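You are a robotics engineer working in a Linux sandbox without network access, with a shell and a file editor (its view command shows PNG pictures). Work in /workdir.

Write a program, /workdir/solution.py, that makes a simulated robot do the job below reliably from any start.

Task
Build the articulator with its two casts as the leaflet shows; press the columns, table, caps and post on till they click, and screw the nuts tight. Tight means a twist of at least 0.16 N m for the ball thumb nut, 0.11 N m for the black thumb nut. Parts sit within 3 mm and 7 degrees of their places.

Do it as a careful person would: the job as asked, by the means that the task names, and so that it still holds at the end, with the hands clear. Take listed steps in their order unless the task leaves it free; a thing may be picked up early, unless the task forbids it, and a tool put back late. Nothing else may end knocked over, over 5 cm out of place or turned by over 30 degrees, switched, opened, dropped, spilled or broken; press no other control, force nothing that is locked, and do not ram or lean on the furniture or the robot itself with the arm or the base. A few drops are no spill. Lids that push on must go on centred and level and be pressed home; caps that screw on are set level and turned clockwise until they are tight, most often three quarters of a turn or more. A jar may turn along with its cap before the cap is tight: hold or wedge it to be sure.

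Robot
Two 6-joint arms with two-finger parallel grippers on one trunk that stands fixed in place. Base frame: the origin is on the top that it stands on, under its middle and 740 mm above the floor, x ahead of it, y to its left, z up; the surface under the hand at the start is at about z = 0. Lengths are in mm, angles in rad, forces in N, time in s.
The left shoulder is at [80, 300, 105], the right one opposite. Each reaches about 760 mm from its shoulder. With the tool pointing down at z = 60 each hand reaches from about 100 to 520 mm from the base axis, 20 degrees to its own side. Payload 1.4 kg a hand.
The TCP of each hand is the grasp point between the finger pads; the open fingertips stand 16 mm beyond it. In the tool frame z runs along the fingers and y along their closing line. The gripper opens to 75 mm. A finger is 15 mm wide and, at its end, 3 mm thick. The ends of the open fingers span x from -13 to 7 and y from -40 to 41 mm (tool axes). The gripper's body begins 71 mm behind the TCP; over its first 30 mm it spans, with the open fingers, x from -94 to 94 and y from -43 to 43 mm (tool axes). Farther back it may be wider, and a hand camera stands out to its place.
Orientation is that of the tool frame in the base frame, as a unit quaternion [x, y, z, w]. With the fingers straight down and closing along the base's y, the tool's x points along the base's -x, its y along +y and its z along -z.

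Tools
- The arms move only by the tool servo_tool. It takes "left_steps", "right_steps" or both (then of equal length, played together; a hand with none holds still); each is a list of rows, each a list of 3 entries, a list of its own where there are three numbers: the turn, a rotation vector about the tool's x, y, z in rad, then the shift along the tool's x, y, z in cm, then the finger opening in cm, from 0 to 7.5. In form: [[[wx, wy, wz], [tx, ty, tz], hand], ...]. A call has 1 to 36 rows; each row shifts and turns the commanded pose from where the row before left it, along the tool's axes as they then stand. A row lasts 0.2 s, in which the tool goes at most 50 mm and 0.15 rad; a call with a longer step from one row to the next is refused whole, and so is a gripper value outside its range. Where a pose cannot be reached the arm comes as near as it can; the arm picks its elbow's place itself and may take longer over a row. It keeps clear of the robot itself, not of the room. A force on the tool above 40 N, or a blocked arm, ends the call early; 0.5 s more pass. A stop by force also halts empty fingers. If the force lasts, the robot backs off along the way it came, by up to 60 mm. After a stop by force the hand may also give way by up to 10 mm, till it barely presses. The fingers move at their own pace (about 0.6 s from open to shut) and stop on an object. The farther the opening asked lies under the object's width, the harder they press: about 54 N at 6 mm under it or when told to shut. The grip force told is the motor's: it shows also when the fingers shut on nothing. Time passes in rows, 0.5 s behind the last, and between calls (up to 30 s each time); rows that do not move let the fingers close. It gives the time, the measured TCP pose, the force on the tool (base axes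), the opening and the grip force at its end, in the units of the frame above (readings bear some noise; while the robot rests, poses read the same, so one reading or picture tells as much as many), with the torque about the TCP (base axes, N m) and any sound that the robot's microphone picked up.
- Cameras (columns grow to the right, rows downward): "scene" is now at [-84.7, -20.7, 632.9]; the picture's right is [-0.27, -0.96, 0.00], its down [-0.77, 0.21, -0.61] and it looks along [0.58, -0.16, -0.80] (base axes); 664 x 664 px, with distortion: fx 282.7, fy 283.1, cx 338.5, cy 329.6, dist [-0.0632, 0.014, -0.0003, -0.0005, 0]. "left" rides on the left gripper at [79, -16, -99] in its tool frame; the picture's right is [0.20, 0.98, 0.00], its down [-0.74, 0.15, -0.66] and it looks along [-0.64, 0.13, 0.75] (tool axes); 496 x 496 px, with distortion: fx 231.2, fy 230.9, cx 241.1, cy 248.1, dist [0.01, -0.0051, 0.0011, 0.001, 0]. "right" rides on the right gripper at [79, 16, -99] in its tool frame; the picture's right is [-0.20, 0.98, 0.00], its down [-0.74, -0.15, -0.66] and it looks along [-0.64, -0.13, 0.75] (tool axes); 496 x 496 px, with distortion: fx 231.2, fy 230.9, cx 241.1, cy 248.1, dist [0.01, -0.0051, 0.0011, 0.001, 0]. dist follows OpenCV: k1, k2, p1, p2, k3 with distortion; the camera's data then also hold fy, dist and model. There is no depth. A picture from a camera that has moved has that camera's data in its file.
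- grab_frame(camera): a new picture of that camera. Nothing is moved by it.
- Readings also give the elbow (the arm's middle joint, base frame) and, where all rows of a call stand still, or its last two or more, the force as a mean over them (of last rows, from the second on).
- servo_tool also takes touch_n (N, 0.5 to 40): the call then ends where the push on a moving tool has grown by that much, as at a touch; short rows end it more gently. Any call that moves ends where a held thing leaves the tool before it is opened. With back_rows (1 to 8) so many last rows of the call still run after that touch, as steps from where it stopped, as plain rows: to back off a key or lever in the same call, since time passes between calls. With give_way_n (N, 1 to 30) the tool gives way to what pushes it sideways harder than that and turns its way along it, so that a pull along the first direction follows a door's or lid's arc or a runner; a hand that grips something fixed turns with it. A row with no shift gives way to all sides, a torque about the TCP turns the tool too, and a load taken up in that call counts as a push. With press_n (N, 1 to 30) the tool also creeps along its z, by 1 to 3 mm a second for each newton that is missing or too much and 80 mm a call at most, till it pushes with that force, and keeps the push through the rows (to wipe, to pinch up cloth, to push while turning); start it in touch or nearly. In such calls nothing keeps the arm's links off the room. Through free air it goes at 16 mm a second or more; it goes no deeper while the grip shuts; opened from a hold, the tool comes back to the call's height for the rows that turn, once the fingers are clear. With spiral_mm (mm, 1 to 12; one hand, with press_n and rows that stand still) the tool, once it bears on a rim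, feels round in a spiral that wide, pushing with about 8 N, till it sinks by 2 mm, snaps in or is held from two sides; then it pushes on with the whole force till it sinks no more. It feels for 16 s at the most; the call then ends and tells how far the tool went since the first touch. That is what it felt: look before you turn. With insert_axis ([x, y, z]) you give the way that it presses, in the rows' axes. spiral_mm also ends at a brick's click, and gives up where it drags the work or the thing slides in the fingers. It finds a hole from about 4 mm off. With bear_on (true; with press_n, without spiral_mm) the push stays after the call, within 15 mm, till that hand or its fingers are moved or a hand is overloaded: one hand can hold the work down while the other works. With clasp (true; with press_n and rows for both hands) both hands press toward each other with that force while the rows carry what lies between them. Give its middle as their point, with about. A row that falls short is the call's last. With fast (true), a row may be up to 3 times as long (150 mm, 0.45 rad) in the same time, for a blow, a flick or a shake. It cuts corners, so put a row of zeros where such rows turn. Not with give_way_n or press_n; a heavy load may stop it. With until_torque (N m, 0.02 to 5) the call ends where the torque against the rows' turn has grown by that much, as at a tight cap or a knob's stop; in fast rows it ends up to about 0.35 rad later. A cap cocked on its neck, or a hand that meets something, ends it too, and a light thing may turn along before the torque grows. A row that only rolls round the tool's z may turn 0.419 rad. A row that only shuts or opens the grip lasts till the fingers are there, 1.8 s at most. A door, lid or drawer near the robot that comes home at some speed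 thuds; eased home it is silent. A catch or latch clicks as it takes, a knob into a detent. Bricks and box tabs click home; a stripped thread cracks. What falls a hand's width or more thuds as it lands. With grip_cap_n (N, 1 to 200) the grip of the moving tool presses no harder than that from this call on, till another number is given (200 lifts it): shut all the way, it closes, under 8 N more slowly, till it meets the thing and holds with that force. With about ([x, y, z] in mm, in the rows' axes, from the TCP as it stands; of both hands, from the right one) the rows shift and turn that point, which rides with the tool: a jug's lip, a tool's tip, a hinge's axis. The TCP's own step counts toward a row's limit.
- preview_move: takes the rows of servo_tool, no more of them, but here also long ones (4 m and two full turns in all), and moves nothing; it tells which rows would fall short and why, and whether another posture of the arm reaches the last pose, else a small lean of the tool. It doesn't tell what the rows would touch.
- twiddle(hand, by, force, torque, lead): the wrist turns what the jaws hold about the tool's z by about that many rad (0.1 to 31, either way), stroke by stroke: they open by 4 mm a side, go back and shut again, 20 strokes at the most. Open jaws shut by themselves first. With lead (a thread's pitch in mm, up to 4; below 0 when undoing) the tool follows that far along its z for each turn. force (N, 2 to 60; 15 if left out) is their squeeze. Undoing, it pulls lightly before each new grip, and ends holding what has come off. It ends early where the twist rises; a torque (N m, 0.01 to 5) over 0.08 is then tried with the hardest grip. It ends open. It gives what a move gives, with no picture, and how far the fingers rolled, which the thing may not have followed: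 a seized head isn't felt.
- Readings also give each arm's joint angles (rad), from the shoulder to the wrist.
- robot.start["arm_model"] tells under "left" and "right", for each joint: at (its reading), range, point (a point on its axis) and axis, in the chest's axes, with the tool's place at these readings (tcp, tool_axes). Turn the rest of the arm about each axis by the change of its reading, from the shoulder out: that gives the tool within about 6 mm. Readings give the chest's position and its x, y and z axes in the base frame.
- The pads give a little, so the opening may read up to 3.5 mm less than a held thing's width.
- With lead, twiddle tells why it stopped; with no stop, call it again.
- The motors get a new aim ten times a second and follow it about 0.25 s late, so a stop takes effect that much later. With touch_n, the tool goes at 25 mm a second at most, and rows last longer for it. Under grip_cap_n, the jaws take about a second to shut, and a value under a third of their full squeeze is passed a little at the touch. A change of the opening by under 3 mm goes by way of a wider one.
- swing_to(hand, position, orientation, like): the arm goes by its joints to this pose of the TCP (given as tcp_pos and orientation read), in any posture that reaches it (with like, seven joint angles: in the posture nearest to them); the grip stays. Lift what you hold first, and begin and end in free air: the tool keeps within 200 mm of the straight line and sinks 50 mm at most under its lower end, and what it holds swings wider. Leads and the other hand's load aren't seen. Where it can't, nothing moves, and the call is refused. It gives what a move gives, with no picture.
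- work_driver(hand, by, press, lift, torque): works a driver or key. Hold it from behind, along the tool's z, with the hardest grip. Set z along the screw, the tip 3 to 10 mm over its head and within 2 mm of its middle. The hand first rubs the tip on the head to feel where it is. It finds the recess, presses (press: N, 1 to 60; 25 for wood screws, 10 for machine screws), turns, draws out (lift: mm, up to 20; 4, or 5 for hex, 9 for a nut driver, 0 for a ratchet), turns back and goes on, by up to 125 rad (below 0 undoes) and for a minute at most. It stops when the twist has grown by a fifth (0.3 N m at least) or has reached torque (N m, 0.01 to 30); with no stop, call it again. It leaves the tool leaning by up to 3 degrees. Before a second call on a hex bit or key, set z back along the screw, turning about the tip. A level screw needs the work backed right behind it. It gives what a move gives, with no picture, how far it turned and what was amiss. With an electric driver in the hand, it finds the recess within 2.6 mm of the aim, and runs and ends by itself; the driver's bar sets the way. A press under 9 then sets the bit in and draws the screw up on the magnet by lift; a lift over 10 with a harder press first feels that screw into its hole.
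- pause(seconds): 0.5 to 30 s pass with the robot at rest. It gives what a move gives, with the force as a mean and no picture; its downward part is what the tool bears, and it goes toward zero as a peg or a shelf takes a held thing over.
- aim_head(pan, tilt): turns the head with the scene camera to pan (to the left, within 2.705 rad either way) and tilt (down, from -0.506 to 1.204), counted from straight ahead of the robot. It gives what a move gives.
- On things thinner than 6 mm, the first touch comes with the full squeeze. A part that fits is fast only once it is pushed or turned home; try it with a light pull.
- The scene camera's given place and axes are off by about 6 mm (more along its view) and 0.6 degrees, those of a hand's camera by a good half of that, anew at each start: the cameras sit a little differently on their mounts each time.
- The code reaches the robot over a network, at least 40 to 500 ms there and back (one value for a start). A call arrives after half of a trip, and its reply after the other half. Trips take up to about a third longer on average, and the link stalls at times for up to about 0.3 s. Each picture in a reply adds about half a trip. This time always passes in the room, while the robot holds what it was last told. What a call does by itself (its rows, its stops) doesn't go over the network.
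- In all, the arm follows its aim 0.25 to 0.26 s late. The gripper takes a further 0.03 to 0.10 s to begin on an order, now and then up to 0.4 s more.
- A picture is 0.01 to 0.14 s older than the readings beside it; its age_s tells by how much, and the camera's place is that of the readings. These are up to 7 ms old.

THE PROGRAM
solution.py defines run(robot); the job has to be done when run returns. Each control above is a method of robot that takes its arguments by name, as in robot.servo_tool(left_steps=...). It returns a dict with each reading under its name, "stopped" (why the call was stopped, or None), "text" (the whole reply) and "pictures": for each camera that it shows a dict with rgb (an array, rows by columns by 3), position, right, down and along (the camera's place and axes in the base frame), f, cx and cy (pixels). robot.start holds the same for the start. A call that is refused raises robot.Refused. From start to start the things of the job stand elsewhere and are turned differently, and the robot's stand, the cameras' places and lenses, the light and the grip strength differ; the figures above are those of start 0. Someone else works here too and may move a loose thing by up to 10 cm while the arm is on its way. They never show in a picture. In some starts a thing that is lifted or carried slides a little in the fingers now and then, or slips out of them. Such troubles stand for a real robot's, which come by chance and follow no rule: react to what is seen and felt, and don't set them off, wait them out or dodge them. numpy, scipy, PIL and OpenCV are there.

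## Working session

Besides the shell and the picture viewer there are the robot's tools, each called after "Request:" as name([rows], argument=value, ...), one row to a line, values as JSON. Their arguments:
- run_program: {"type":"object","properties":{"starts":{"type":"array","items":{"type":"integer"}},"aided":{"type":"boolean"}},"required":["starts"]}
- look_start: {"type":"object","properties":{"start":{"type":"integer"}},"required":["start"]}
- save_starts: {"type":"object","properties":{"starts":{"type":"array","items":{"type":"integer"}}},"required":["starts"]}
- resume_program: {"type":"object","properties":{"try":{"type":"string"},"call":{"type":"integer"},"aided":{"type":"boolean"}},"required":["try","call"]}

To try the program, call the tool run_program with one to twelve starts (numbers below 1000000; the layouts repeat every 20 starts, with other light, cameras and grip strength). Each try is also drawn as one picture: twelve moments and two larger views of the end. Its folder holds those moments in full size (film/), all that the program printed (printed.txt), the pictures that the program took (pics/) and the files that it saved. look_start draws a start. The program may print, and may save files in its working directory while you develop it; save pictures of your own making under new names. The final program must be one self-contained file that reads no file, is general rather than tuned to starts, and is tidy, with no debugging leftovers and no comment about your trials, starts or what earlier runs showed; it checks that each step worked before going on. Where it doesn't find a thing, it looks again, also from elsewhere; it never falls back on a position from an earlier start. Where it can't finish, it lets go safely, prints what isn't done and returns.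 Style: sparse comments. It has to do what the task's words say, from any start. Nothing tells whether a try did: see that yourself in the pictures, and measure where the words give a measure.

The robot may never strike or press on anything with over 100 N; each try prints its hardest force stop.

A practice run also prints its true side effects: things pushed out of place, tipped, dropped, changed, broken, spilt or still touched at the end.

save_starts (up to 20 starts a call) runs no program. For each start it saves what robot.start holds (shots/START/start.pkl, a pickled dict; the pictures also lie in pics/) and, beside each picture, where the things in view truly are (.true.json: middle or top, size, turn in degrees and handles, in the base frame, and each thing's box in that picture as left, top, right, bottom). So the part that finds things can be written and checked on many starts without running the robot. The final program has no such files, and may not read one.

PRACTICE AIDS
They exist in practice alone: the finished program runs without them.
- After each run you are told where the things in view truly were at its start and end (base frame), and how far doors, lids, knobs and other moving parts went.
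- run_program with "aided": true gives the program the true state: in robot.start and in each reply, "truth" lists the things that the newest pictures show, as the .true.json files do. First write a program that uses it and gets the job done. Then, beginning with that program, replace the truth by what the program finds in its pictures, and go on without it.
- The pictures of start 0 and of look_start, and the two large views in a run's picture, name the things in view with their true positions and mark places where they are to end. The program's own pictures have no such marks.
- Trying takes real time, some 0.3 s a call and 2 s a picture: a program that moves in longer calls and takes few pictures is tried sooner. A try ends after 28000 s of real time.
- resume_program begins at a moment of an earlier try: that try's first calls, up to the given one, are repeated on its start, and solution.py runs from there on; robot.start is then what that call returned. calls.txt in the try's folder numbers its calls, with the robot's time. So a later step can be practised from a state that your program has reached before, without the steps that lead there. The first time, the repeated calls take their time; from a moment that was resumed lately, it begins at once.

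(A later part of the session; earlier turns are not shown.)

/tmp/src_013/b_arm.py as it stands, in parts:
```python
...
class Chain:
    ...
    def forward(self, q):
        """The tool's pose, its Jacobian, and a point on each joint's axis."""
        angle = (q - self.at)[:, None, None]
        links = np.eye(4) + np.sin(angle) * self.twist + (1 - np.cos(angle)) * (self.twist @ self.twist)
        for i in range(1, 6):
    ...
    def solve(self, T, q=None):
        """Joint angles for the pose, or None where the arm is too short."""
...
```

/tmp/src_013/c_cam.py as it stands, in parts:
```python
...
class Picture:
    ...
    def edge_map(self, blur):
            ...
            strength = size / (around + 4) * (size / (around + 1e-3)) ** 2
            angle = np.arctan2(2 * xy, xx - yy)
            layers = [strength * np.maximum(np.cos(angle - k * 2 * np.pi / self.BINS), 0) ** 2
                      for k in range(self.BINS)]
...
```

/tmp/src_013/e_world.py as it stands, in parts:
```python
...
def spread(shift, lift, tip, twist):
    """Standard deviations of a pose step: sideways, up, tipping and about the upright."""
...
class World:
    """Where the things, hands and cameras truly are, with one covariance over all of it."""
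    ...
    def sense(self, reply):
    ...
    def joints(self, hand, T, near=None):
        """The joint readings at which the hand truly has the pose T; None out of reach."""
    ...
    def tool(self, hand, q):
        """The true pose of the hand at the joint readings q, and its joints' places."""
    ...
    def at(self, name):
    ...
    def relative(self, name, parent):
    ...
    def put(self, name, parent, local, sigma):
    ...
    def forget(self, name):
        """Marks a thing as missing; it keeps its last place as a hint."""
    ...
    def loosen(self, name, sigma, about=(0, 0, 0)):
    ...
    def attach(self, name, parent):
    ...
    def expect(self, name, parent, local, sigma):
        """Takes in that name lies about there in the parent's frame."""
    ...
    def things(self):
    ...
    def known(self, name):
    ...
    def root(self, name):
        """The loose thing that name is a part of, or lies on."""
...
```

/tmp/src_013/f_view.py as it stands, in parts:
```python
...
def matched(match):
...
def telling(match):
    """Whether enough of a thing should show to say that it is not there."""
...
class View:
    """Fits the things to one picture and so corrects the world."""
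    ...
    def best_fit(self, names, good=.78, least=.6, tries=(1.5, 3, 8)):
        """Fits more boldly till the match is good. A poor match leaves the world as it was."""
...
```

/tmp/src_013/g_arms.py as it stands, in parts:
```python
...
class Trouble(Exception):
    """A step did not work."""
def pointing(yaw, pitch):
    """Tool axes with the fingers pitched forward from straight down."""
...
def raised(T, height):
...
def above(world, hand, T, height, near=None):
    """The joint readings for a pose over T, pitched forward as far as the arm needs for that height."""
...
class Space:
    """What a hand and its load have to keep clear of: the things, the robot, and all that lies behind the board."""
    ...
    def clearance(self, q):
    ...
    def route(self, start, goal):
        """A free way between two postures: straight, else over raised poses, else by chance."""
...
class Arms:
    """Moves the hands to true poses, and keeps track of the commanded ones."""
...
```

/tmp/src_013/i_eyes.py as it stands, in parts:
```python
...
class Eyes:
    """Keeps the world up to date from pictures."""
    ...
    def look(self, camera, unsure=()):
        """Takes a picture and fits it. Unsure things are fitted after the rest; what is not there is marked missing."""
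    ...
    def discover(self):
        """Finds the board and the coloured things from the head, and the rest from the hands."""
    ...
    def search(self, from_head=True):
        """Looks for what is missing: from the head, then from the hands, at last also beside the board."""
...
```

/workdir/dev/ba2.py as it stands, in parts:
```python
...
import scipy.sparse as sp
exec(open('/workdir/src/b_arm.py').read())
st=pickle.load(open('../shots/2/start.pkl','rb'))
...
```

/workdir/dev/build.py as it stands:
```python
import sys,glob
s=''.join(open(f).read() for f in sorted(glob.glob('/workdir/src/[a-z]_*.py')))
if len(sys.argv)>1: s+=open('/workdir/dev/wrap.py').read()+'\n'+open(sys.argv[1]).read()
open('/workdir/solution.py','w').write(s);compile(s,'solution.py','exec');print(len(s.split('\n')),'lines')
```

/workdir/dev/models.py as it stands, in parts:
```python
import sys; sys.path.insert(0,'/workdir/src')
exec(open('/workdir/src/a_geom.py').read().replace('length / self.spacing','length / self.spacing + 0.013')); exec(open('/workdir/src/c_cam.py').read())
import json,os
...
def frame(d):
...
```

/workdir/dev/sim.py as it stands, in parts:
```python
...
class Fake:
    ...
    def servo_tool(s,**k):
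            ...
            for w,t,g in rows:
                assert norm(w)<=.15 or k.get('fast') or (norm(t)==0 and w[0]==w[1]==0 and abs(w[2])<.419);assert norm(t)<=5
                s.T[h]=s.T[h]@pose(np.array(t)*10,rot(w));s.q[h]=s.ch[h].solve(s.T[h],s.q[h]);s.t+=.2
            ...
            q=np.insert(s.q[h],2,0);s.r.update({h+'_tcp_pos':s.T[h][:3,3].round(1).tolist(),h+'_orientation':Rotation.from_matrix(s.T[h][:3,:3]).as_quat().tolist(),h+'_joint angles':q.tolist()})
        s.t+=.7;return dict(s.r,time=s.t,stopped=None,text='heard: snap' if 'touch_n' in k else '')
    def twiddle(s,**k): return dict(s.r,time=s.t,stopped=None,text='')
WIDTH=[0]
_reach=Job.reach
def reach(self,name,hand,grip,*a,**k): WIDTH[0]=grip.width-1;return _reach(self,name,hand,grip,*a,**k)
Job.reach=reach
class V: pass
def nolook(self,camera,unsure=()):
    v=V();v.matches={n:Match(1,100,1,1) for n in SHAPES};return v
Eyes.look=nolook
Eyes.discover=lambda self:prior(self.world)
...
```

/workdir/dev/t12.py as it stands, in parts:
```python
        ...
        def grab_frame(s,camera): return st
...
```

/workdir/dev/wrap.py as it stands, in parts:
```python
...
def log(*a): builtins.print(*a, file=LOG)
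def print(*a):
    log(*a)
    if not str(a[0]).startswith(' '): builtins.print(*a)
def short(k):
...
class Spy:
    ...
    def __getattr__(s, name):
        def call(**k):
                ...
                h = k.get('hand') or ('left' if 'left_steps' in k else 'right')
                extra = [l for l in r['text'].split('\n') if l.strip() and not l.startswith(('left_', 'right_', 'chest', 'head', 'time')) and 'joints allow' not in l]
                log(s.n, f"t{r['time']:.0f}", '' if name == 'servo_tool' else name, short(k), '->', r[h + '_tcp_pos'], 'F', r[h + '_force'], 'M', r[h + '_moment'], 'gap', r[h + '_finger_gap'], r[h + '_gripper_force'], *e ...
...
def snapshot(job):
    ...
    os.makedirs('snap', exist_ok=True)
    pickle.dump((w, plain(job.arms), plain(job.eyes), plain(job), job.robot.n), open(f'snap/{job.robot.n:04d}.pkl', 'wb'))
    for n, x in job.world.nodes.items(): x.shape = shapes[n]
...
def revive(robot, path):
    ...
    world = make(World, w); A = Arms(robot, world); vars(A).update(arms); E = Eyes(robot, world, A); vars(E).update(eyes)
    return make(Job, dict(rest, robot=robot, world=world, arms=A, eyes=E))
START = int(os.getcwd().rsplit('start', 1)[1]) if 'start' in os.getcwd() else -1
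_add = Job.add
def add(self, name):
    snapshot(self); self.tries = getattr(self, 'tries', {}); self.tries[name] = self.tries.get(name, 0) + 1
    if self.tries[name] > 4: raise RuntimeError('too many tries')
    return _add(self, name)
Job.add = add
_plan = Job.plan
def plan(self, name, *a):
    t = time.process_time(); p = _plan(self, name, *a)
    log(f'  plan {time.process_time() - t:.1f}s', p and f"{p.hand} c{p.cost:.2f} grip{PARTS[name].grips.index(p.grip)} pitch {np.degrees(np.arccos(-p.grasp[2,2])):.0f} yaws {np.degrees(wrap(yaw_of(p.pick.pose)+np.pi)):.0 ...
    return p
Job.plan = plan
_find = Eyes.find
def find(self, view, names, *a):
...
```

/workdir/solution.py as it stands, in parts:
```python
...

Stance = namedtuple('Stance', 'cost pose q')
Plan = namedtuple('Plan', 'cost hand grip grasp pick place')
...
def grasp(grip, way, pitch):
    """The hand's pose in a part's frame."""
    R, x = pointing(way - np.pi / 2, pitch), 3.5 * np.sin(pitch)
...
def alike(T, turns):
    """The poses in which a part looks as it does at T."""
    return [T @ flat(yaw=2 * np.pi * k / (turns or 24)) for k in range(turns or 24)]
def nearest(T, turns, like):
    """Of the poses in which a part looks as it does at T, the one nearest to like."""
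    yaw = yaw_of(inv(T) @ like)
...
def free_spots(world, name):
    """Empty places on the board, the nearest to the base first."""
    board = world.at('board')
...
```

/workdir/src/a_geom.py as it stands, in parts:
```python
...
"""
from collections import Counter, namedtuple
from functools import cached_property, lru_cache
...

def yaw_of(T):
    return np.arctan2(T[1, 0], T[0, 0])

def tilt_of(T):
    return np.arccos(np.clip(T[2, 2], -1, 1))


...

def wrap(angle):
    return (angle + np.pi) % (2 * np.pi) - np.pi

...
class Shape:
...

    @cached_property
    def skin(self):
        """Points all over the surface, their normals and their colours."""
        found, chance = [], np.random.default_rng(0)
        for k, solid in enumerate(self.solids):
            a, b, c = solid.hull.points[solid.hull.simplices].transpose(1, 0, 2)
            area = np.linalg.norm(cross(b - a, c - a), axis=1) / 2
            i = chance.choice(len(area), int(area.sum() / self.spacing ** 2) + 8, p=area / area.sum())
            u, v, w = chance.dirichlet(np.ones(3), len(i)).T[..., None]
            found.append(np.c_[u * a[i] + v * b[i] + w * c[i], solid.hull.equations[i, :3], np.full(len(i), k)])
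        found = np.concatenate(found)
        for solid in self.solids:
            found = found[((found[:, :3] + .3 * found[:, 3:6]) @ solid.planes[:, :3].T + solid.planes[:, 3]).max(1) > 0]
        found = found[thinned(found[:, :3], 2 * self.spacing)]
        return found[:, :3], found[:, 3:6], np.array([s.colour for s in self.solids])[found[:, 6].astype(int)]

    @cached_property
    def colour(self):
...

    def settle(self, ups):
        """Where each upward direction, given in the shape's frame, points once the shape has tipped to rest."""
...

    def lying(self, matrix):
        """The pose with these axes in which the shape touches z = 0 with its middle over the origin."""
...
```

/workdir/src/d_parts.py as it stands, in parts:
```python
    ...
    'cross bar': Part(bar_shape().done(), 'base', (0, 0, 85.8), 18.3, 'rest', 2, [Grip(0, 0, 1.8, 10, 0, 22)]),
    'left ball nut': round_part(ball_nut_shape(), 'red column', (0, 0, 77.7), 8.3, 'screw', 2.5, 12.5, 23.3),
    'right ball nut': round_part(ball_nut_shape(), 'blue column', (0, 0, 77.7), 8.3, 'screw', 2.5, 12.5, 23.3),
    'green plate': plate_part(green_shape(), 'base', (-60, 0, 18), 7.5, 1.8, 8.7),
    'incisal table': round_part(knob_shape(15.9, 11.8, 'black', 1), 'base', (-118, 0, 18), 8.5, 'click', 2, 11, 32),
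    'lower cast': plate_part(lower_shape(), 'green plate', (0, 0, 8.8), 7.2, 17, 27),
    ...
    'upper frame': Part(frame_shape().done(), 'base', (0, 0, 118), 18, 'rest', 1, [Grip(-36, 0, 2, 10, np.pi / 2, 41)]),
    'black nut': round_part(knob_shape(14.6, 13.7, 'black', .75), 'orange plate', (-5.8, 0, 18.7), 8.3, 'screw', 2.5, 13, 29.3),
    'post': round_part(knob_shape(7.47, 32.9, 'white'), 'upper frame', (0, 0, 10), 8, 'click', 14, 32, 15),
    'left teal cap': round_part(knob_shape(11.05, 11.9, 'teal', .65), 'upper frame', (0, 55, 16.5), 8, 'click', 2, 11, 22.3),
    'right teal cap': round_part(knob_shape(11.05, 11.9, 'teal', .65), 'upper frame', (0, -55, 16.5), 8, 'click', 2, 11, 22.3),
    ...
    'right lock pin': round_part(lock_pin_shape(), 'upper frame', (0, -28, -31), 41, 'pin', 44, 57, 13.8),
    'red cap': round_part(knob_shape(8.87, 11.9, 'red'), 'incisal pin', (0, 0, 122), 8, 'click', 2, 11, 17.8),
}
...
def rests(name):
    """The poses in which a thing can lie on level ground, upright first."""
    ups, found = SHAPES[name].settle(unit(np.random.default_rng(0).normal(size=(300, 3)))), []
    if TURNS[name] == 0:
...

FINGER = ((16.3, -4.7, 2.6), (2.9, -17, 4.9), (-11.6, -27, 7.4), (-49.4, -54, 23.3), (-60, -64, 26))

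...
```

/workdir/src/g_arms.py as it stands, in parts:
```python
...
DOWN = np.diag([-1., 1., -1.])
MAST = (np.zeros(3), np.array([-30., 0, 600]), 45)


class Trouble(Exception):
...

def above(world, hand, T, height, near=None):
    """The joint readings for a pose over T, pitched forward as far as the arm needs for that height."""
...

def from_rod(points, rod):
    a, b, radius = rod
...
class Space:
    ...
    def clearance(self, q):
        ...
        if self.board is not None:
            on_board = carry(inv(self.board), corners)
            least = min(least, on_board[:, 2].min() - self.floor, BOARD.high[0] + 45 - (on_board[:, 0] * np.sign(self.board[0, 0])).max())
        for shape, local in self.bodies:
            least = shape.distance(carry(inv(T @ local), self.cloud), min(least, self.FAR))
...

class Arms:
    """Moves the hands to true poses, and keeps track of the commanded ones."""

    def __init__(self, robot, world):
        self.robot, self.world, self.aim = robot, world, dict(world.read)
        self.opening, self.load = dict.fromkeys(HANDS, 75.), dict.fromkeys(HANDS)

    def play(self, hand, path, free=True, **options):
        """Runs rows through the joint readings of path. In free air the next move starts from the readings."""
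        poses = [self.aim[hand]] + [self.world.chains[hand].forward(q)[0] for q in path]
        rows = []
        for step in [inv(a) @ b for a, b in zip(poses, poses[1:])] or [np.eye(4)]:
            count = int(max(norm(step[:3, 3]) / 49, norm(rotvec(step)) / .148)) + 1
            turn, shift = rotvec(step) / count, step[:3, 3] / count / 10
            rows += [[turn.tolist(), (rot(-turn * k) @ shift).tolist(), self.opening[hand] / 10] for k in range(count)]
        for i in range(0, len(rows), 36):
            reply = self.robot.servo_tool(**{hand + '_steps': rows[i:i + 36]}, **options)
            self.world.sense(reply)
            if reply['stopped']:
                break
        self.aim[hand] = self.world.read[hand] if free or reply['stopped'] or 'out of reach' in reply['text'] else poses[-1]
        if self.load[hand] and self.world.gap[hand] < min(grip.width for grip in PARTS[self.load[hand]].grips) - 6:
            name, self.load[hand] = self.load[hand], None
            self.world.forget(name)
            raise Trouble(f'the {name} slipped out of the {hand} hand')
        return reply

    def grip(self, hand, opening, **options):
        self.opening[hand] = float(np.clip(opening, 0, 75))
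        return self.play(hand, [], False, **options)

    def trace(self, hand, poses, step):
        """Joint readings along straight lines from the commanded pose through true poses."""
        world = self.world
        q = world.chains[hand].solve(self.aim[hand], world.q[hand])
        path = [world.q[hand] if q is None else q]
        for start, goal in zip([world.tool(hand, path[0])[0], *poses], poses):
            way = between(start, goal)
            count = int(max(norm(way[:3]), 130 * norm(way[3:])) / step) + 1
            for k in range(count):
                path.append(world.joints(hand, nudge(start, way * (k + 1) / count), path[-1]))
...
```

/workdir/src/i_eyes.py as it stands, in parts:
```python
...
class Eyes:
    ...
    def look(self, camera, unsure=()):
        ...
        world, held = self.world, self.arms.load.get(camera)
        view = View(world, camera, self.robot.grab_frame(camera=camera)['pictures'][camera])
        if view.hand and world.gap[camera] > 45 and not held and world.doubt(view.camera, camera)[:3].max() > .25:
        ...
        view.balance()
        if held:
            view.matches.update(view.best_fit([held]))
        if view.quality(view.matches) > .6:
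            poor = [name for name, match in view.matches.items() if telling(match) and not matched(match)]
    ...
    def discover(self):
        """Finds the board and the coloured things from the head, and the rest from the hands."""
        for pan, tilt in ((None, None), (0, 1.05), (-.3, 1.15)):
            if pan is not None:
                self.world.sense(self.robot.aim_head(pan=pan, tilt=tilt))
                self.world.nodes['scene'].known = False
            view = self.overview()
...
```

```bash
cd /workdir; python3 - <<'E'
import re
p='src/a_geom.py';s=open(p).read()
a=s.index('    def settle(self, ups):');b=s.index('    def lying(self')
s=s[:a]+'''    @cached_property
    def footings(self):
        """The upward directions, in the shape's frame, in which it can rest on level ground."""
        planes = np.unique(np.round(ConvexHull(self.corners).equations, 4), axis=0)
        height = -planes[:, :3] @ self.centre - planes[:, 3]
        feet = self.centre + height[:, None] * planes[:, :3]
        return -unit(planes[((feet @ planes[:, :3].T + planes[:, 3]).max(1) < .02) & (height < 45), :3])

    def settle(self, up):
        """The footing to which the shape tips when it is let go with this direction upward."""
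        arms = self.corners - self.centre
        for _ in range(60):
            foot = arms[(arms @ up).argmin()]
            up = unit(up + .04 * unit(foot - (foot @ up) * up))
        return self.footings[(self.footings @ up).argmax()]

'''+s[b:]
s=s.replace('''def yaw_of(T):''','''def angle(a, b):
    return np.arccos(np.clip(a @ b, -1, 1))


def toward(a, b, turn=None):
    """The rotation that takes the direction a to b, or only so far toward it."""
    return rot(unit(cross(a, b) + (0, 1e-7, 0)) * (angle(a, b) if turn is None else turn))


def yaw_of(T):''')
s=s.replace('''def tilt_of(T):
    return np.arccos(np.clip(T[2, 2], -1, 1))
''','''def tilt_of(T):
    return angle(T[:3, 2], UP)
''')
open(p,'w').write(s)
p='src/b_arm.py';s=open(p).read()
s=s.replace("angle = (q - self.at)[:, None, None]","turn = (q - self.at)[:, None, None]").replace("np.sin(angle) * self.twist + (1 - np.cos(angle))","np.sin(turn) * self.twist + (1 - np.cos(turn))")
open(p,'w').write(s)
p='src/c_cam.py';s=open(p).read()
s=s.replace("angle = np.arctan2(2 * xy, xx - yy)","way = np.arctan2(2 * xy, xx - yy)").replace("np.cos(angle - k","np.cos(way - k")
open(p,'w').write(s)
p='src/a_geom.py';s=open(p).read()
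s=s.replace('''def wrap(angle):
    return (angle + np.pi)''','''def wrap(turn):
    return (turn + np.pi)''')
open(p,'w').write(s)
p='src/d_parts.py';s=open(p).read()
a=s.index("    ups, found = SHAPES[name].settle");b=s.index("FINGER = ")
s=s[:a]+'''    ups, found = SHAPES[name].footings, [] if name in PINS else [UP]
    if TURNS[name] == 0:
        ups = np.c_[np.hypot(ups[:, 0], ups[:, 1]), 0 * ups[:, 0], ups[:, 2]]
    for up in ups[np.argsort(-ups[:, 2])]:
        if all(up @ other < .99 for other in found) and (up[2] > -.9 or name not in PLAIN + ['cross bar']):
            found.append(up)
    return [SHAPES[name].lying(toward(up, UP)) for up in found]


'''+s[b:]
s=s.replace("'click', 2, 11, 32)","'click', 3.5, 11, 32)").replace("'click', 2, 11, 22.3)","'click', 3.5, 11, 22.3)").replace("'click', 2, 11, 17.8)","'click', 3.5, 11, 17.8)")
s=s.replace("'screw', 2.5, 12.5, 23.3)","'screw', 4, 12.5, 23.3)").replace("'screw', 2.5, 13, 29.3)","'screw', 4, 13, 29.3)")
open(p,'w').write(s)

p='src/g_arms.py';s=open(p).read()
a=s.index('def above(');b=s.index('def from_rod')
s=s[:a]+'''def above(world, hand, T, height, near=None, lean=1., room=.04):
    """The joint readings for a pose over T that leans forward as little as the arm needs; None out of reach."""
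    chain, pitch = world.chains[hand], 0.
    side = cross(unit((T[:3, 3] - chain.point[0]) * (1, 1, 0)), UP)
    while pitch < lean:
        q = world.joints(hand, nudge(T, np.r_[height * UP, pitch * side]), near)
        if chain.room(q) > room:
            return q
        pitch += min(room + .003 - chain.room(q), .06)
    return None


'''+s[b:]
s=s.replace('''            on_board = carry(inv(self.board), corners)
            least = min(least, on_board[:, 2].min() - self.floor, BOARD.high[0] + 45 - (on_board[:, 0] * np.sign(self.board[0, 0])).max())
''','''            local = carry(inv(self.board), corners)
            ground = BOARD.low[2] * (abs(local[:, :2]) > BOARD.high[:2] + 4).any(1)
            least = min(least, (local[:, 2] - ground).min() - self.floor, BACK - (local[:, 0] * np.sign(self.board[0, 0])).max())
''')
s=s.replace('''MAST = (np.zeros(3), np.array([-30., 0, 600]), 45)
''','''MAST = (np.zeros(3), np.array([-30., 0, 600]), 45)
BACK = BOARD.high[0] + 45
''')
a=s.index('class Arms:')
s=s[:a]+'''class Arms:
    """Moves the hands to true poses, and keeps track of the commanded ones, of their loads and of what is heard."""

    def __init__(self, robot, world):
        self.robot, self.world, self.aim, self.heard = robot, world, dict(world.read), []
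        self.opening, self.load = dict.fromkeys(HANDS, 75.), dict.fromkeys(HANDS)

    def listen(self, reply):
        self.heard += re.findall('snap|click|pop|crack', str(reply.get('heard', '')))
        return reply

    def play(self, hand, path, free=True, **options):
        """Runs rows through a list of joint readings and openings. In free air the next move starts from the readings."""
        world, aim, rows, pace = self.world, self.aim[hand], [], 2 if options.get('fast') else 1
        for goal in path:
            if np.isscalar(goal):
                self.opening[hand] = float(np.clip(goal, 0, 75))
            T = aim if np.isscalar(goal) else world.chains[hand].forward(goal)[0]
            step, aim = (inv(aim) @ T).round(9), T
            count = int(max(norm(step[:3, 3]) / 49, norm(rotvec(step)) / .148) / pace) + 1
            turn, shift = rotvec(step) / count, step[:3, 3] / count / 10
            rows += [[turn.tolist(), (rot(-turn * k) @ shift).tolist(), self.opening[hand] / 10] for k in range(count)]
        for i in range(0, len(rows), 36):
            reply = self.listen(self.robot.servo_tool(**{hand + '_steps': rows[i:i + 36]}, **options))
            world.sense(reply)
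            if reply['stopped']:
                break
        self.aim[hand] = world.read[hand] if free or reply['stopped'] or 'out of reach' in reply['text'] else aim
        if self.load[hand] and world.gap[hand] < 3:
            name, self.load[hand] = self.load[hand], None
            world.forget(name)
            raise Trouble(f'the {name} slipped out of the {hand} hand')
        return reply

    def line(self, hand, *goals, step=12., **options):
        """Goes along straight lines from the commanded pose through true poses; a number among them is a new opening."""
        world, path = self.world, []
        q = world.chains[hand].solve(self.aim[hand], world.q[hand])
        q = world.q[hand] if q is None else q
        start = world.tool(hand, q)[0]
        for goal in goals:
            if np.isscalar(goal):
                path.append(goal)
                continue
            way = between(start, goal)
            count = int(max(norm(way[:3]), 130 * norm(way[3:])) / step) + 1
            for k in range(count):
                q = above(world, hand, nudge(start, way * (k + 1) / count), 0, q, .12, .005)
                if q is None:
                    raise Trouble(f'out of reach of the {hand} hand')
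                path.append(q)
            start = goal
        return self.play(hand, path, **options)

    def lift(self, hand, height, *first):
        q = above(self.world, hand, self.world.at(hand), height, self.world.q[hand])
        if q is not None or first:
            self.line(hand, *first, self.world.at(hand) if q is None else self.world.tool(hand, q)[0], step=8)

    def travel(self, hand, goal, opening=None, floor=0.):
        """Goes round whatever is in the way to the joint readings goal."""
        if goal is None:
            raise Trouble(f'out of reach of the {hand} hand')
        if opening is not None and not self.load[hand]:
            self.opening[hand] = float(opening)
        for _ in range(3):
            space = Space(self.world, hand, max(self.world.gap[hand], self.opening[hand]), self.load[hand], floor=floor)
            if not self.play(hand, space.route(self.world.q[hand], goal))['stopped']:
                return
        raise Trouble(f'the {hand} hand is blocked')

    def park(self, hand, floor=0.):
        """Draws a hand back to its own side."""
        goal = np.array([-.35, -.15, 1.6, 1.3, np.pi / 2, 0])
        if abs(self.world.q[hand] - goal).max() > .1:
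            self.travel(hand, goal, floor=floor)
'''
open(p,'w').write(s)
p='src/a_geom.py';s=open(p).read()
s=s.replace("from collections import","import re\nfrom collections import")
open(p,'w').write(s)
E
cat > src/h_plan.py <<'E'


# ---------------------------------------------------------------- choosing grips

Stance = namedtuple('Stance', 'cost pose')
Plan = namedtuple('Plan', 'cost hand grip grasp pose')
PAD = np.array([.5, 0, 13.5])
SLANT = 1.08
DEAR = 20.


def grasp(grip, way, pitch):
    """The hand's pose in a part's frame."""
    R, height = pointing(way - np.pi / 2, pitch), grip.low + 2.8 * np.cos(pitch) + 5.7 * abs(np.sin(pitch))
    return pose((grip.x, grip.y, min(height, grip.high - 1) if abs(pitch) < 1 else (grip.low + grip.high) / 2) - R @ PAD, R)


def slant(T):
    return np.pi - tilt_of(T)


def alike(T, turns):
    """The poses in which a part looks as it does at T."""
    return [T @ flat(yaw=2 * np.pi * k / (turns or 24)) for k in range(turns or 24)]


def nearest(T, turns, like):
    """Of the poses in which a part looks as it does at T, the one nearest to like."""
    yaw = yaw_of(inv(T) @ like)
    return T @ flat(yaw=np.round(yaw * turns / (2 * np.pi)) * 2 * np.pi / turns if turns else yaw)


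def priced(poses, extra=0.):
    """The poses in which a hand could work at the board, each with a cost for its lean."""
    return [Stance(extra + .45 * slant(T) + 2 * T[2, 1] ** 2, T) for T in poses if slant(T) < SLANT and abs(T[2, 1]) < .5]


def stance(space, options, rise, limit=DEAR):
    """The cheapest of the options that is free and in reach, also when raised by rise."""
    world, hand, found, best = space.world, space.hand, [], None
    chain = world.chains[hand]
    for cost, T in options:
        q = world.joints(hand, T) if cost < limit else None
        high = world.joints(hand, raised(T, rise), q) if chain.room(q) > .06 else None
        if chain.room(high) > .03:
            room = min(chain.room(q), chain.room(high))
            found.append((cost + 2 * max(.2 - room, 0) + .08 * q[5] ** 2 + .15 * (q[4] - np.pi / 2) ** 2 + max(1.1 - q[2], 0), T, q))
    for cost, T, q in sorted(found, key=lambda f: f[0]):
        if cost < limit and space.clearance(q) > .8:
            clear = min(space.clearance(world.joints(hand, raised(T, h), q)) for h in (7, (7 + rise) / 2, rise))
            cost += .06 * max(8 - clear, 0) + .3 * max(3 - clear, 0)
            if clear > 1.2 and cost < limit:
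                best, limit = Stance(cost, T), cost
    return best


def plan_move(world, name, rise, options, end_rise):
    """The best hand and grip for taking a part to one of the hand's poses that options(grasp) lists, or None."""
    part, best, limit = PARTS[name], None, DEAR
    sources = alike(world.at(name) @ flat(yaw=heading(world.at(name)[2]) * (part.turns == 0)), part.turns)
    spaces = {(hand, grip): [Space(world, hand, min(grip.width + 14, 75), alone=True),
                             Space(world, hand, min(grip.width + 8, 75), without=[name], alone=True)]
              for hand, grip in product(HANDS, part.grips)}
    for pitch, grip in product(np.radians(sorted(range(176, -177, -8), key=abs)), part.grips):
        for way in [np.pi / 2] if grip.way is None else [grip.way, grip.way + np.pi]:
            G = grasp(grip, way, pitch)
            picks = priced([T @ G for T in sources], .15 * part.grips.index(grip))
            ends = options(G) if picks else []
            for hand in HANDS if ends else ():
                pick = stance(spaces[hand, grip][0], picks, rise, limit - min(end.cost for end in ends))
                end = pick and stance(spaces[hand, grip][1], ends, end_rise, limit - pick.cost)
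                if end:
                    limit = pick.cost + end.cost
                    best = Plan(limit, hand, grip, G, pick.pose)
    return best


def free_spots(world, name):
    """Empty places on the board, the nearest to the base first."""
    board = world.at('board')
    cloud = np.concatenate([carry(world.at(n), world.shape(n).cloud[::3]) for n in world.things() if n not in ('board', name)])
    spots = [pose(carry(board, (x, y, 0))) for x, y in product(range(-100, 101, 25), range(-300, 301, 25))]
    room = [np.linalg.norm(cloud[:, :2] - T[:2, 3], axis=1).min() - world.shape(name).radius for T in spots]
    cost = [norm(T[:3, 3] - world.at('base')[:3, 3]) + 8 * max(35 - r, 0) for T, r in zip(spots, room)]
    return [spots[i] for i in np.argsort(cost)]


def restings(world, name, G, spots):
    """The hand's poses that set a part down as upright as the grasp allows, and turned so that it is easy to take again."""
    shape, found = SHAPES[name], []
    for lean in {min(slant(G), lean) for lean in (SLANT - .01, .8, .5, .2)}:
        T = shape.lying(toward(G[:3, 2], -UP, slant(G) - lean))
        rest = shape.settle(T[2, :3])
        cost = 3 * angle(rest, UP) + 2 * angle(rest, T[2, :3])
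        for spot, swing in product(spots, alike(np.eye(4), 16)):
            end = spot @ swing @ T
            facing = (1 - end[:3, 0] @ world.at('base')[:3, 0]) * bool(TURNS[name]) if rest[2] > .9 else (1 + end[0, 2]) * (rest[2] > -.9)
            found += priced([raised(end, 1) @ G], cost + .5 * facing)
    return found
E
cat > src/j_job.py <<'E'


# ---------------------------------------------------------------- the job

class Job:
    def __init__(self, robot):
        self.world, self.chance = World(robot.start, SHAPES), np.random.default_rng(0)
        self.arms = Arms(robot, self.world)
        self.eyes = Eyes(robot, self.world, self.arms)

    def seat_of(self, name):
        return self.world.at(PARTS[name].on) @ pose(PARTS[name].seat)

    def miss(self, name, target=None):
        """How far a part is from its seat, or from another target."""
        T = self.world.at(name)
        return between(nearest(self.seat_of(name) if target is None else target, PARTS[name].turns, T), T)

    def on_peg(self, name):
        if not (self.world.known(name) and self.world.known(PARTS[name].on)) or name in self.arms.load.values():
            return False
        off = self.miss(name)
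        return norm(off[:2]) < 2.5 and off[2] < PARTS[name].depth and norm(off[3:]) < .1

    def in_place(self, name):
        if name in self.eyes.fast:
            return self.world.known(name)
        return PARTS[name].joint in ('rest', 'pin') and self.on_peg(name) and self.miss(name)[2] < 2.5

    def due(self):
        return [name for name in PARTS if not self.in_place(name)]

    def fasten(self, name):
        self.world.attach(name, PARTS[name].on)
        self.eyes.fast.add(name)

    def top(self, name, T):
        """How far a part stands up above the fingertips of a hand at T."""
        return carry(self.world.at(name), SHAPES[name].corners)[:, 2].max() - carry(T, PAD)[2] + 3

    def reach(self, name, plan):
        """Brings the open fingers round a part by sight."""
        world, arms, eyes, hand, turns = self.world, self.arms, self.eyes, plan.hand, TURNS[name]
        like = plan.pose @ inv(plan.grasp)

        def goal(height=0.):
            if not world.known(name) or norm(world.at(name)[:3, 3] - like[:3, 3]) > 12:
                raise Trouble(f'the {name} is not where it was')
            T = nearest(world.at(name), turns, like) @ plan.grasp
            return nudge(T, np.r_[height * unit(UP - T[2, 1] * T[:3, 1]), 0, 0, 0])

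        arms.park(HANDS[hand == 'left'])
        top = self.top(name, plan.pose)
        arms.travel(hand, above(world, hand, goal(max(top + 12, 40)), 0), min(plan.grip.width + 14, 75))
        world.loosen(name, spread(1, 0, 0, .03 * bool(turns)) * (world.nodes[name].parent == 'board'))
        if not matched(eyes.look(hand, [name]).matches.get(name)) and name not in eyes.fast:
            world.forget(name)
        arms.line(hand, goal(min(top + 3, 15)), goal(5))
        eyes.look(hand)
        arms.line(hand, goal(), step=3)

    def take(self, name, plan, rise):
        world, arms, hand, turns = self.world, self.arms, plan.hand, TURNS[name]
        self.reach(name, plan)
        arms.play(hand, [0], False, grip_cap_n=200)
        if not -4.5 < world.gap[hand] - plan.grip.width < 2:
            world.loosen(name, spread(4, 0, 0, .1 * bool(turns)))
            raise Trouble(f'missed the {name}')
        if world.nodes[name].parent != 'board':
            world.loosen(world.root(name), spread(1, 0, 0, .015))
        # The fingers have centred the part and squared it to their pads.
        seen, middle = world.relative(name, hand)[0], carry(plan.grasp, PAD)
        meant = nearest(inv(plan.grasp), turns, seen)
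        middle = carry(inv(meant), PAD) if turns == 0 else middle
        R = rot((0, between(meant, seen)[4], 0)) @ meant[:3, :3]
        world.put(name, hand, pose(carry(seen, middle) * (1, 0, 1) - R @ middle, R), np.zeros(6))
        world.loosen(name, (1, .3, .7, .01, .03, .01 * bool(turns)), middle)
        arms.load[hand] = name
        arms.lift(hand, rise)

    def carrying(self, hand, target, like):
        """The hand's pose near like that brings its load to target."""
        name = self.arms.load[hand]
        local = self.world.relative(name, hand)[0]
        T = nearest(target, TURNS[name], like @ local) @ inv(local)
        if norm(T[:3, 3] - like[:3, 3]) > 15:
            raise Trouble(f'the {name} or its place has moved')
        return T

    def watch(self, hand):
        """Looks at the load and at what it goes onto."""
        name, due = self.arms.load[hand], self.due()
        match = self.eyes.look(hand).matches.get(name)
        for other in self.due():
            if other not in due or not self.world.known('base'):
                raise Trouble(f'the {other} has lost its place')
        if telling(match) and match.edge < .5:
            self.arms.balked.add(name)
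            raise Trouble(f'the {name} has turned in the fingers')

    def align(self, hand, target, like, height):
        """Brings the load down to a height over its target by sight."""
        for _ in range(3):
            goal = self.carrying(hand, target(), like)
            self.arms.line(hand, raised(goal, height + 6), raised(goal, height), step=6)
            self.watch(hand)
            off = self.miss(self.arms.load[hand], raised(target(), height))
            print('  off', off[:3], np.degrees(off[3:]), 'in hand', self.world.nodes[self.arms.load[hand]].local[:3, 3])
            if norm(off[:2]) < 3.5 and off[2] > -4 and norm(off[3:]) < .04:
                return

    def bring(self, hand, like, height):
        self.arms.park(HANDS[hand == 'left'])
        self.arms.travel(hand, above(self.world, hand, like, height + 12))
        self.watch(hand)

    def release(self, hand, parent):
        world, arms, name = self.world, self.arms, self.arms.load[hand]
        arms.load[hand] = None
        arms.balked.discard(name)
        world.attach(name, parent)
        world.loosen(name, spread(.7, 1.5, .02, .02 * bool(TURNS[name])))
        arms.lift(hand, self.top(name, world.at(hand)) + 8, raised(world.at(hand), -.5), world.gap[hand] + 9)
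        self.eyes.look(hand, [name])

    def spots(self, name):
        spots = free_spots(self.world, name)
        return [spots[i] for i in self.chance.choice(30, 5, replace=False)]

    def set_down(self, hand):
        world, name = self.world, self.arms.load[hand]
        local = world.relative(name, hand)[0]
        space = Space(world, hand, min(world.gap[hand] + 9, 75), without=[name], alone=True)
        place = stance(space, restings(world, name, inv(local), self.spots(name)), 15)
        if not place:
            raise Trouble(f'no place to set the {name} down')
        target = raised(place.pose @ local, -1)
        self.bring(hand, place.pose, 7)
        self.align(hand, lambda: target, place.pose, 7)
        self.arms.line(hand, raised(self.carrying(hand, target, place.pose), -2), step=2, free=False)
        self.release(hand, 'board')

    def lower(self, hand, like):
        """Lowers the load from just over its seat; where it bears on a tip or rim, it is slid over once."""
        world, arms, name = self.world, self.arms, self.arms.load[hand]
        part = PARTS[name]
        rest, slid = THREAD * (part.joint == 'screw'), part.joint == 'pin'
        for push in range(4):
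            goal, off = self.carrying(hand, self.seat_of(name), like), self.miss(name)
            if push and part.depth - 4 < off[2] < part.depth + 2:
                if slid:
                    return False
                arms.line(hand, nudge(goal, np.r_[-1.5 * unit(off[:2]), off[2] - 3, 0, 0, 0]), step=.7, free=False)
                slid = True
            arms.line(hand, raised(goal, min(off[2] - 3, part.depth + 2)), raised(goal, rest - 4), step=2.5, free=False, touch_n=14)
            world.loosen('base', spread(.5, 0, 0, .006))
            self.watch(hand)
            off = self.miss(name)
            print('  seen', off[:3], np.degrees(off[3:]))
            if norm(off[:2]) < 2.5 and off[2] < (rest + .8 + (norm(off[:2]) < .9) if rest else 1.8):
                return True
        return False

    def fit(self, hand, like):
        world, arms, name = self.world, self.arms, self.arms.load[hand]
        part = PARTS[name]
        self.bring(hand, like, part.depth + 7)
        arms.heard.clear()

        def clicked():
            return arms.heard[-1:] in (['snap'], ['click'])

        for _ in range(5):
            self.align(hand, lambda: self.seat_of(name), like, part.depth + 7)
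            if self.lower(hand, like) or clicked():
                break
        else:
            arms.balked.add(name)
            arms.lift(hand, part.depth + 8)
            raise Trouble(f'the {name} does not go on')
        if part.joint == 'click' and not clicked():
            arms.line(hand, raised(self.carrying(hand, self.seat_of(name), like), -12), step=2, free=False)
        self.release(hand, part.on)
        print('  ends', world.nodes[name].local[:3, 3], np.degrees(rotvec(world.nodes[name].local)))
        if not self.on_peg(name):
            raise Trouble(f'the {name} does not sit right')
        if part.joint == 'click' and clicked():
            self.fasten(name)
        if self.in_place(name):
            play = spread(.3, .4, .004, 1) if part.joint == 'click' else spread(.8, .6, .008, 1)
            world.expect(name, part.on, nearest(pose(part.seat), part.turns, world.relative(name, part.on)[0]), play)
        if name in COVERS:
            self.fasten(COVERS[name])

    def twisting(self, name):
        """The plan for the hand that can turn farthest about a nut, and its poses along a stroke."""
        world, grip, best = self.world, PARTS[name].grips[0], (None, [])
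        G = grasp(grip, np.pi / 2, 0)
        for hand in HANDS:
            space, run = Space(world, hand, grip.width + 12, without=[name], alone=True), []
            poses = [T @ G for T in alike(self.seat_of(name), 0)[::-1]]
            postures = [above(world, hand, T, THREAD, lean=.06, room=.01) for T in poses]
            free = [q is not None and abs(q[5]) < 1.9 and space.clearance(q) > 1 for q in postures]
            for T, ok in list(zip(poses, free)) * 2:
                run = run + [T] if ok else []
                best = (hand, run) if len(run) > len(best[1]) else best
        if len(best[1]) < 4:
            raise Trouble(f'no room to turn the {name}')
        return Plan(0, best[0], grip, G, best[1][0]), best[1]

    def screw(self, name):
        """Turns a nut down stroke by stroke, bearing on it a little so that nothing under it is pulled off."""
        world, arms = self.world, self.arms
        plan, run = self.twisting(name)
        hand, stops = plan.hand, 0
        print('  range', hand, len(run))
        self.reach(name, plan)
        for stroke in range(40):
            left = self.miss(name)[2]
            poses = [nearest(world.at(name), 0, T @ inv(plan.grasp)) @ plan.grasp for T in run]
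            low = world.at(hand)[2, 3] - poses[0][2, 3] - 3.5
            pace = dict(fast=True, until_torque=.35) if left > 2.2 else dict(until_torque=TIGHT[name] + .09)
            reply = arms.line(hand, 0, *[raised(T, low) for T in poses], step=36, free=False, grip_cap_n=25, **pace)
            done = int(np.argmin([norm(between(T, world.at(hand))[3:]) for T in poses]))
            arms.line(hand, raised(world.at(hand), -1), plan.grip.width + 10, *poses[done::-1], step=36, fast=True)
            world.nodes[name].local = raised(world.nodes[name].local, -done / 24)
            world.loosen(name, spread(.05, .4, .002, 0))
            world.loosen('base', spread(1, 0, 0, .02))
            self.eyes.look(hand, [name])
            print('  stroke', done, self.miss(name)[:3], 'base', world.nodes['base'].local[:2, 3], np.degrees(yaw_of(world.nodes['base'].local)).round(2))
            if not self.on_peg(name):
                break
            stops = stops + 1 if reply['stopped'] and left <= 2.2 else 0
            if stops == 2:
                self.fasten(name)
                break
        arms.lift(hand, self.top(name, world.at(hand)) + 8)

    def add(self, name):
        """Takes the next action toward seating a part."""
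        world, arms, part = self.world, self.arms, PARTS[name]
        for hand, load in arms.load.items():
            if load and (load != name or load in arms.balked):
                return self.set_down(hand)
        if part.joint == 'screw' and self.on_peg(name):
            return self.screw(name)

        def seatings(G, lift=0.):
            return priced([raised(T, lift) @ G for T in alike(self.seat_of(name), part.turns)])

        if name not in arms.load.values():
            rise = 42 if world.nodes[name].parent == 'rack' else 15 + max(part.depth - self.miss(name)[2], 0) * (norm(self.miss(name)[:2]) < 15)
            spots = self.spots(name)
            plan = (plan_move(world, name, rise, seatings, part.depth + 8)
                    or plan_move(world, name, rise, lambda G: restings(world, name, G, spots), 15))
            if not plan:
                raise Trouble(f'no way to take the {name}')
            self.take(name, plan, rise)
        hand = world.nodes[name].parent
        space = Space(world, hand, min(world.gap[hand] + 9, 75), without=[name], alone=True)
        place = stance(space, seatings(inv(world.nodes[name].local), 2.5), part.depth + 3)
        return self.fit(hand, place.pose) if place else self.set_down(hand)

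    def free_hands(self):
        """Opens and lifts a hand that has shut without a load."""
        for hand in HANDS:
            if not self.arms.load[hand] and self.arms.opening[hand] == 0:
                self.arms.lift(hand, 30, max(self.world.gap[hand] + 12, 30))

    def work(self):
        tries = Counter()
        self.eyes.discover()
        while self.due():
            name = self.due()[0]
            tries[name] += 1
            if tries[name] > 12:
                return
            try:
                self.free_hands()
                self.eyes.search()
                if self.due()[:1] == [name]:
                    self.add(name)
            except Trouble as trouble:
                print(trouble)
E
python3 - <<'E'
p='/workdir/src/g_arms.py';s=open(p).read()
s=s.replace("self.opening, self.load = dict.fromkeys(HANDS, 75.), dict.fromkeys(HANDS)","self.opening, self.load, self.balked = dict.fromkeys(HANDS, 75.), dict.fromkeys(HANDS), set()")
open(p,'w').write(s)
p='/workdir/src/i_eyes.py';s=open(p).read()
s=s.replace("self.robot.grab_frame(camera=camera)['pictures'][camera])","self.arms.listen(self.robot.grab_frame(camera=camera))['pictures'][camera])")
s=s.replace('''        if held:
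            view.matches.update(view.best_fit([held]))
''','''        for slide in (1, 5) if held else ():
            if not matched(view.matches.get(held)):
                world.loosen(held, np.array([slide, .1, slide, .002, .04 * slide, .002]), carry(inv(world.nodes[held].local), PAD))
                view.matches.update(view.best_fit([held]))
''')
s=s.replace('''        """Finds the board and the coloured things from the head, and the rest from the hands."""
''','''        """Finds the board and the coloured things from the head, and the rest from the hands."""
        for hand in HANDS:
            View(self.world, hand, self.robot.start['pictures'][hand]).best_fit([hand])
            self.arms.play(hand, [self.world.q[hand] - np.eye(6)[1] * lift for lift in (.03, .08, .16, .25)])
''')
open(p,'w').write(s)
E
cat > /tmp/q.py <<'E'
import sys;sys.path.insert(0,'dev');from lib import *
for n in SHAPES:
    if n not in('board',): print(n,[(np.round(T[2,:3],2).tolist()) for T in rests(n)])
E
python3 /tmp/q.py
```

```text
base [[0.0, 0.0, 1.0], [0.04, 0.0, -1.0]]
rack [[0.0, 0.0, 1.0], [1.0, 0.0, 0.0], [-1.0, 0.0, 0.0], [-0.0, 0.0, -1.0]]
red column [[0.0, 0.0, 1.0], [1.0, 0.0, 0.0]]
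blue column [[0.0, 0.0, 1.0], [1.0, 0.0, 0.0]]
cross bar [[0.0, 0.0, 1.0], [1.0, 0.0, 0.0], [-1.0, 0.0, 0.0]]
left ball nut [[0.0, 0.0, 1.0], [1.0, 0.0, 0.0], [0.92, 0.0, -0.39], [-0.0, 0.0, -1.0]]
right ball nut [[0.0, 0.0, 1.0], [1.0, 0.0, 0.0], [0.92, 0.0, -0.39], [-0.0, 0.0, -1.0]]
green plate [[0.0, 0.0, 1.0], [0.97, 0.26, 0.0], [0.64, 0.77, -0.0], [0.97, -0.26, 0.0], [0.64, -0.77, -0.0], [0.15, 0.99, 0.0], [0.15, -0.99, 0.0], [-0.72, 0.69, 0.0], [-1.0, 0.0, 0.0], [-0.72, -0.69, 0.0], [0.21, 0.0, -0.98]]
incisal table [[0.0, 0.0, 1.0], [1.0, 0.0, 0.0]]
lower cast [[0.0, 0.0, 1.0], [0.97, 0.26, 0.0], [0.64, -0.77, -0.0], [0.97, -0.26, 0.0], [-0.72, 0.69, 0.0], [0.15, -0.99, 0.0], [0.15, 0.99, 0.0], [0.64, 0.77, -0.0], [-1.0, 0.0, 0.0], [-0.72, -0.69, 0.0], [0.88, 0.23, -0.42], [0.88, -0.23, -0.42], [0.58, -0.69, -0.44], [0.58, 0.69, -0.44], [0.88, 0.0, -0.47], [0.28, 0.77, -0.57], [0.28, -0.77, -0.57], [-0.0, 0.0, -1.0]]
wax bite [[0.0, 0.0, 1.0], [1.0, 0.0, 0.0], [0.96, -0.27, 0.0], [0.96, 0.27, 0.0], [0.83, -0.55, 0.0], [0.59, 0.81, 0.0], [0.59, -0.81, 0.0], [0.83, 0.55, 0.0], [0.35, 0.94, 0.0], [0.35, -0.94, 0.0], [-1.0, 0.0, 0.0], [-0.0, 0.0, -1.0]]
upper cast [[0.0, 0.0, 1.0], [0.28, 0.77, 0.58], [0.28, -0.77, 0.58], [0.88, 0.0, 0.47], [0.58, -0.69, 0.44], [0.58, 0.69, 0.44], [0.88, -0.23, 0.42], [0.88, 0.23, 0.42], [0.64, -0.77, -0.0], [0.64, 0.77, -0.0], [0.97, -0.26, 0.0], [0.97, 0.26, 0.0], [0.15, -0.99, 0.0], [0.15, 0.99, 0.0], [-0.72, -0.69, 0.0], [-0.72, 0.69, 0.0], [-1.0, 0.0, 0.0], [-0.38, 0.0, -0.92], [0.21, 0.0, -0.98]]
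orange plate [[0.0, 0.0, 1.0], [0.97, 0.26, 0.0], [0.64, -0.77, -0.0], [0.97, -0.26, 0.0], [0.15, 0.99, 0.0], [0.15, -0.99, 0.0], [-1.0, 0.0, 0.0], [0.64, 0.77, -0.0], [-0.72, -0.69, 0.0], [-0.72, 0.69, 0.0], [0.66, 0.18, -0.73], [0.66, -0.18, -0.73], [0.09, 0.56, -0.82], [0.09, -0.56, -0.82], [-0.37, 0.21, -0.9], [-0.37, -0.21, -0.9]]
upper frame [[0.0, 0.0, 1.0], [-1.0, 0.0, 0.0], [0.11, 0.0, -0.99]]
black nut [[0.0, 0.0, 1.0], [1.0, 0.0, 0.0]]
post [[0.0, 0.0, 1.0], [1.0, 0.0, 0.0]]
left teal cap [[0.0, 0.0, 1.0], [1.0, 0.0, 0.0]]
right teal cap [[0.0, 0.0, 1.0], [1.0, 0.0, 0.0]]
incisal pin [[1.0, 0.0, 0.03]]
left lock pin [[0.0, 0.0, 1.0], [1.0, 0.0, 0.0], [-0.0, 0.0, -1.0]]
right lock pin [[0.0, 0.0, 1.0], [1.0, 0.0, 0.0], [-0.0, 0.0, -1.0]]
red cap [[0.0, 0.0, 1.0], [1.0, 0.0, 0.0]]
```

```bash
cd /workdir; sed -i 's/(height < 45)/(height < 40)/' src/a_geom.py
python3 - <<'E'
p='/workdir/dev/wrap.py';s=open(p).read()
a=s.index('_add = Job.add');b=s.index('_find = Eyes.find')
s=s[:a]+'''_add = Job.add
def add(self, name):
    log('ADD', name); snapshot(self)
    return _add(self, name)
Job.add = add
_plan = plan_move
def plan_move(world, name, *a):
    t = time.process_time(); p = _plan(world, name, *a)
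    log(f'  plan {time.process_time() - t:.1f}s', p and f"{p.hand} c{p.cost:.2f} grip{PARTS[name].grips.index(p.grip)} pitch {np.degrees(slant(p.grasp)):.0f} slant {np.degrees(slant(p.pose)):.0f} yaw {np.degrees(wrap(yaw_of(p.pose)+np.pi)):.0f}")
    return p
'''+s[b:]
s=s.replace("""def print(*a):
    log(*a)
    if not str(a[0]).startswith(' '): builtins.print(*a)""","""SAID = []
def print(*a):
    log(*a)
    if not str(a[0]).startswith(' ') and len(SAID) < 6: SAID.append(a); builtins.print(*a)""")
s=s.replace("extra = [l for l in","extra = [l[:60] for l in")
open(p,'w').write(s)
p='/workdir/dev/sim.py';s=open(p).read()
s=s.replace("assert norm(w)<=.15 or k.get('fast') or (norm(t)==0 and w[0]==w[1]==0 and abs(w[2])<.419);assert norm(t)<=5","assert norm(w)<=.15*(3 if k.get('fast') else 1);assert norm(t)<=5*(3 if k.get('fast') else 1)")
s=s.replace("stopped=None,text='heard: snap' if 'touch_n' in k else '')","stopped='x' if 'until_torque' in k and not k.get('fast') else None,text='',heard='snap' if 'touch_n' in k else '')")
s=s.replace("def reach(self,name,hand,grip,*a,**k): WIDTH[0]=grip.width-1;return _reach(self,name,hand,grip,*a,**k)","def reach(self,name,plan): WIDTH[0]=plan.grip.width-1;return _reach(self,name,plan)")
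s=s.replace("""    v=V();v.matches""","""    w=self.world;n=self.arms.load.get(camera)
    if n and norm(JOB[0].miss(n)[:2])<3 and JOB[0].miss(n)[2]<THREAD*(PARTS[n].joint=='screw'):
        h=JOB[0].miss(n)[2]-THREAD*(PARTS[n].joint=='screw');self.arms.line(camera,raised(w.at(camera),-h))
    v=V();v.matches""")
s=s.replace("Eyes.look=nolook","JOB=[];_i=Job.__init__\ndef init(s,r): _i(s,r);JOB.append(s)\nJob.__init__=init\nEyes.look=nolook")
open(p,'w').write(s)
E
cat > dev/m5.py <<'E'
_screw = Job.screw
def screw(self, n):
    _screw(self, n)
    if START % 2 and n != 'left ball nut' and n in self.eyes.fast:
        w, A = self.world, self.arms
        plan, run = self.twisting(n); h = plan.hand; self.reach(n, plan)
        T = raised(w.at(h), -3.5); N = w.at(n)
        A.line(h, 0, T, free=False, grip_cap_n=25)
        for k in range(1, 11):
            r = A.line(h, N @ flat(yaw=-.04 * k) @ inv(N) @ T, free=False)
            print('  curve', k, r[h + '_moment'][2], round(float(yaw_of(w.read[h])), 3))
            if r[h + '_moment'][2] > .5: break
        A.lift(h, 40, raised(w.at(h), -1), 40)
        w.loosen('base', spread(2, 0, 0, .1)); self.eyes.look(h); state(self, n)
Job.screw = screw
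def run(robot):
    robot = Spy(robot)
    try:
        job = Job(robot); job.work()
        snapshot(job); builtins.print('due', job.due()[:3])
    except Exception as e:
        log(traceback.format_exc()); builtins.print(repr(e))
E
python3 dev/build.py dev/m5.py && python3 dev/sim.py 0; grep -v '^[0-9]' /tmp/sim_start0/log.txt | grep -v SNAP | cut -c1-150 | grep -v '  off\|  seen\|  stroke' | head -90
```

```text
1908 lines
AttributeError("'Job' object has no attribute 'robot'")
cpu 0 sim 0
ADD red column
Traceback (most recent call last):
  File "solution.py", line 1904, in run
  File "solution.py", line 1786, in work
  File "solution.py", line 1867, in add
  File "solution.py", line 1854, in snapshot
AttributeError: 'Job' object has no attribute 'robot'
```

```bash
cd /workdir; sed -i 's/job\.robot\.n/job.arms.robot.n/g; s/make(Job, dict(rest, robot=robot, world/make(Job, dict(rest, world/' dev/wrap.py; python3 dev/build.py dev/m5.py && python3 dev/sim.py 0; grep -v '^[0-9]' /tmp/sim_start0/log.txt | grep -v SNAP | cut -c1-150 | grep -v '  off\|  seen\|  stroke\|  ends' | head -90
```

```text
1908 lines
due []
cpu 63 sim 707
ADD red column
  plan 1.1s left c0.33 grip0 pitch 8 slant 8 yaw -75
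ADD blue column
  plan 2.1s left c0.57 grip0 pitch 24 slant 24 yaw 0
ADD cross bar
  plan 0.3s right c0.25 grip0 pitch 8 slant 8 yaw 90
ADD left ball nut
  plan 1.8s left c0.31 grip0 pitch 16 slant 16 yaw -23
ADD left ball nut
  range right 15
ADD right ball nut
  plan 3.7s left c0.56 grip0 pitch 32 slant 32 yaw -23
ADD right ball nut
  range right 15
ADD green plate
  plan 1.8s right c0.84 grip0 pitch 32 slant 32 yaw 0
ADD incisal table
  plan 0.5s left c0.06 grip0 pitch 0 slant 0 yaw -36
ADD lower cast
  plan 2.6s right c1.37 grip3 pitch 32 slant 32 yaw 42
ADD wax bite
  plan 0.7s right c0.42 grip0 pitch 16 slant 16 yaw 20
ADD upper cast
  plan 0.7s right c0.31 grip0 pitch 0 slant 0 yaw 0
ADD orange plate
  plan 1.2s right c0.62 grip0 pitch 16 slant 16 yaw 0
ADD upper frame
  plan 0.4s right c0.44 grip0 pitch 16 slant 16 yaw 0
ADD black nut
  plan 1.0s right c0.34 grip0 pitch 8 slant 8 yaw 82
ADD black nut
  range right 16
ADD post
  plan 2.6s left c0.63 grip0 pitch 24 slant 24 yaw -8
ADD left teal cap
  plan 1.3s right c0.38 grip0 pitch 16 slant 16 yaw 68
ADD right teal cap
  plan 2.8s right c0.57 grip0 pitch 32 slant 32 yaw 72
ADD incisal pin
  plan 3.7s right c0.64 grip0 pitch 32 slant 32 yaw -7
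ADD left lock pin
  plan 3.6s right c0.77 grip0 pitch 16 slant 16 yaw 64
ADD right lock pin
  plan 3.5s right c0.63 grip0 pitch 24 slant 24 yaw 5
ADD red cap
  plan 1.0s right c0.35 grip0 pitch 16 slant 16 yaw 64
```

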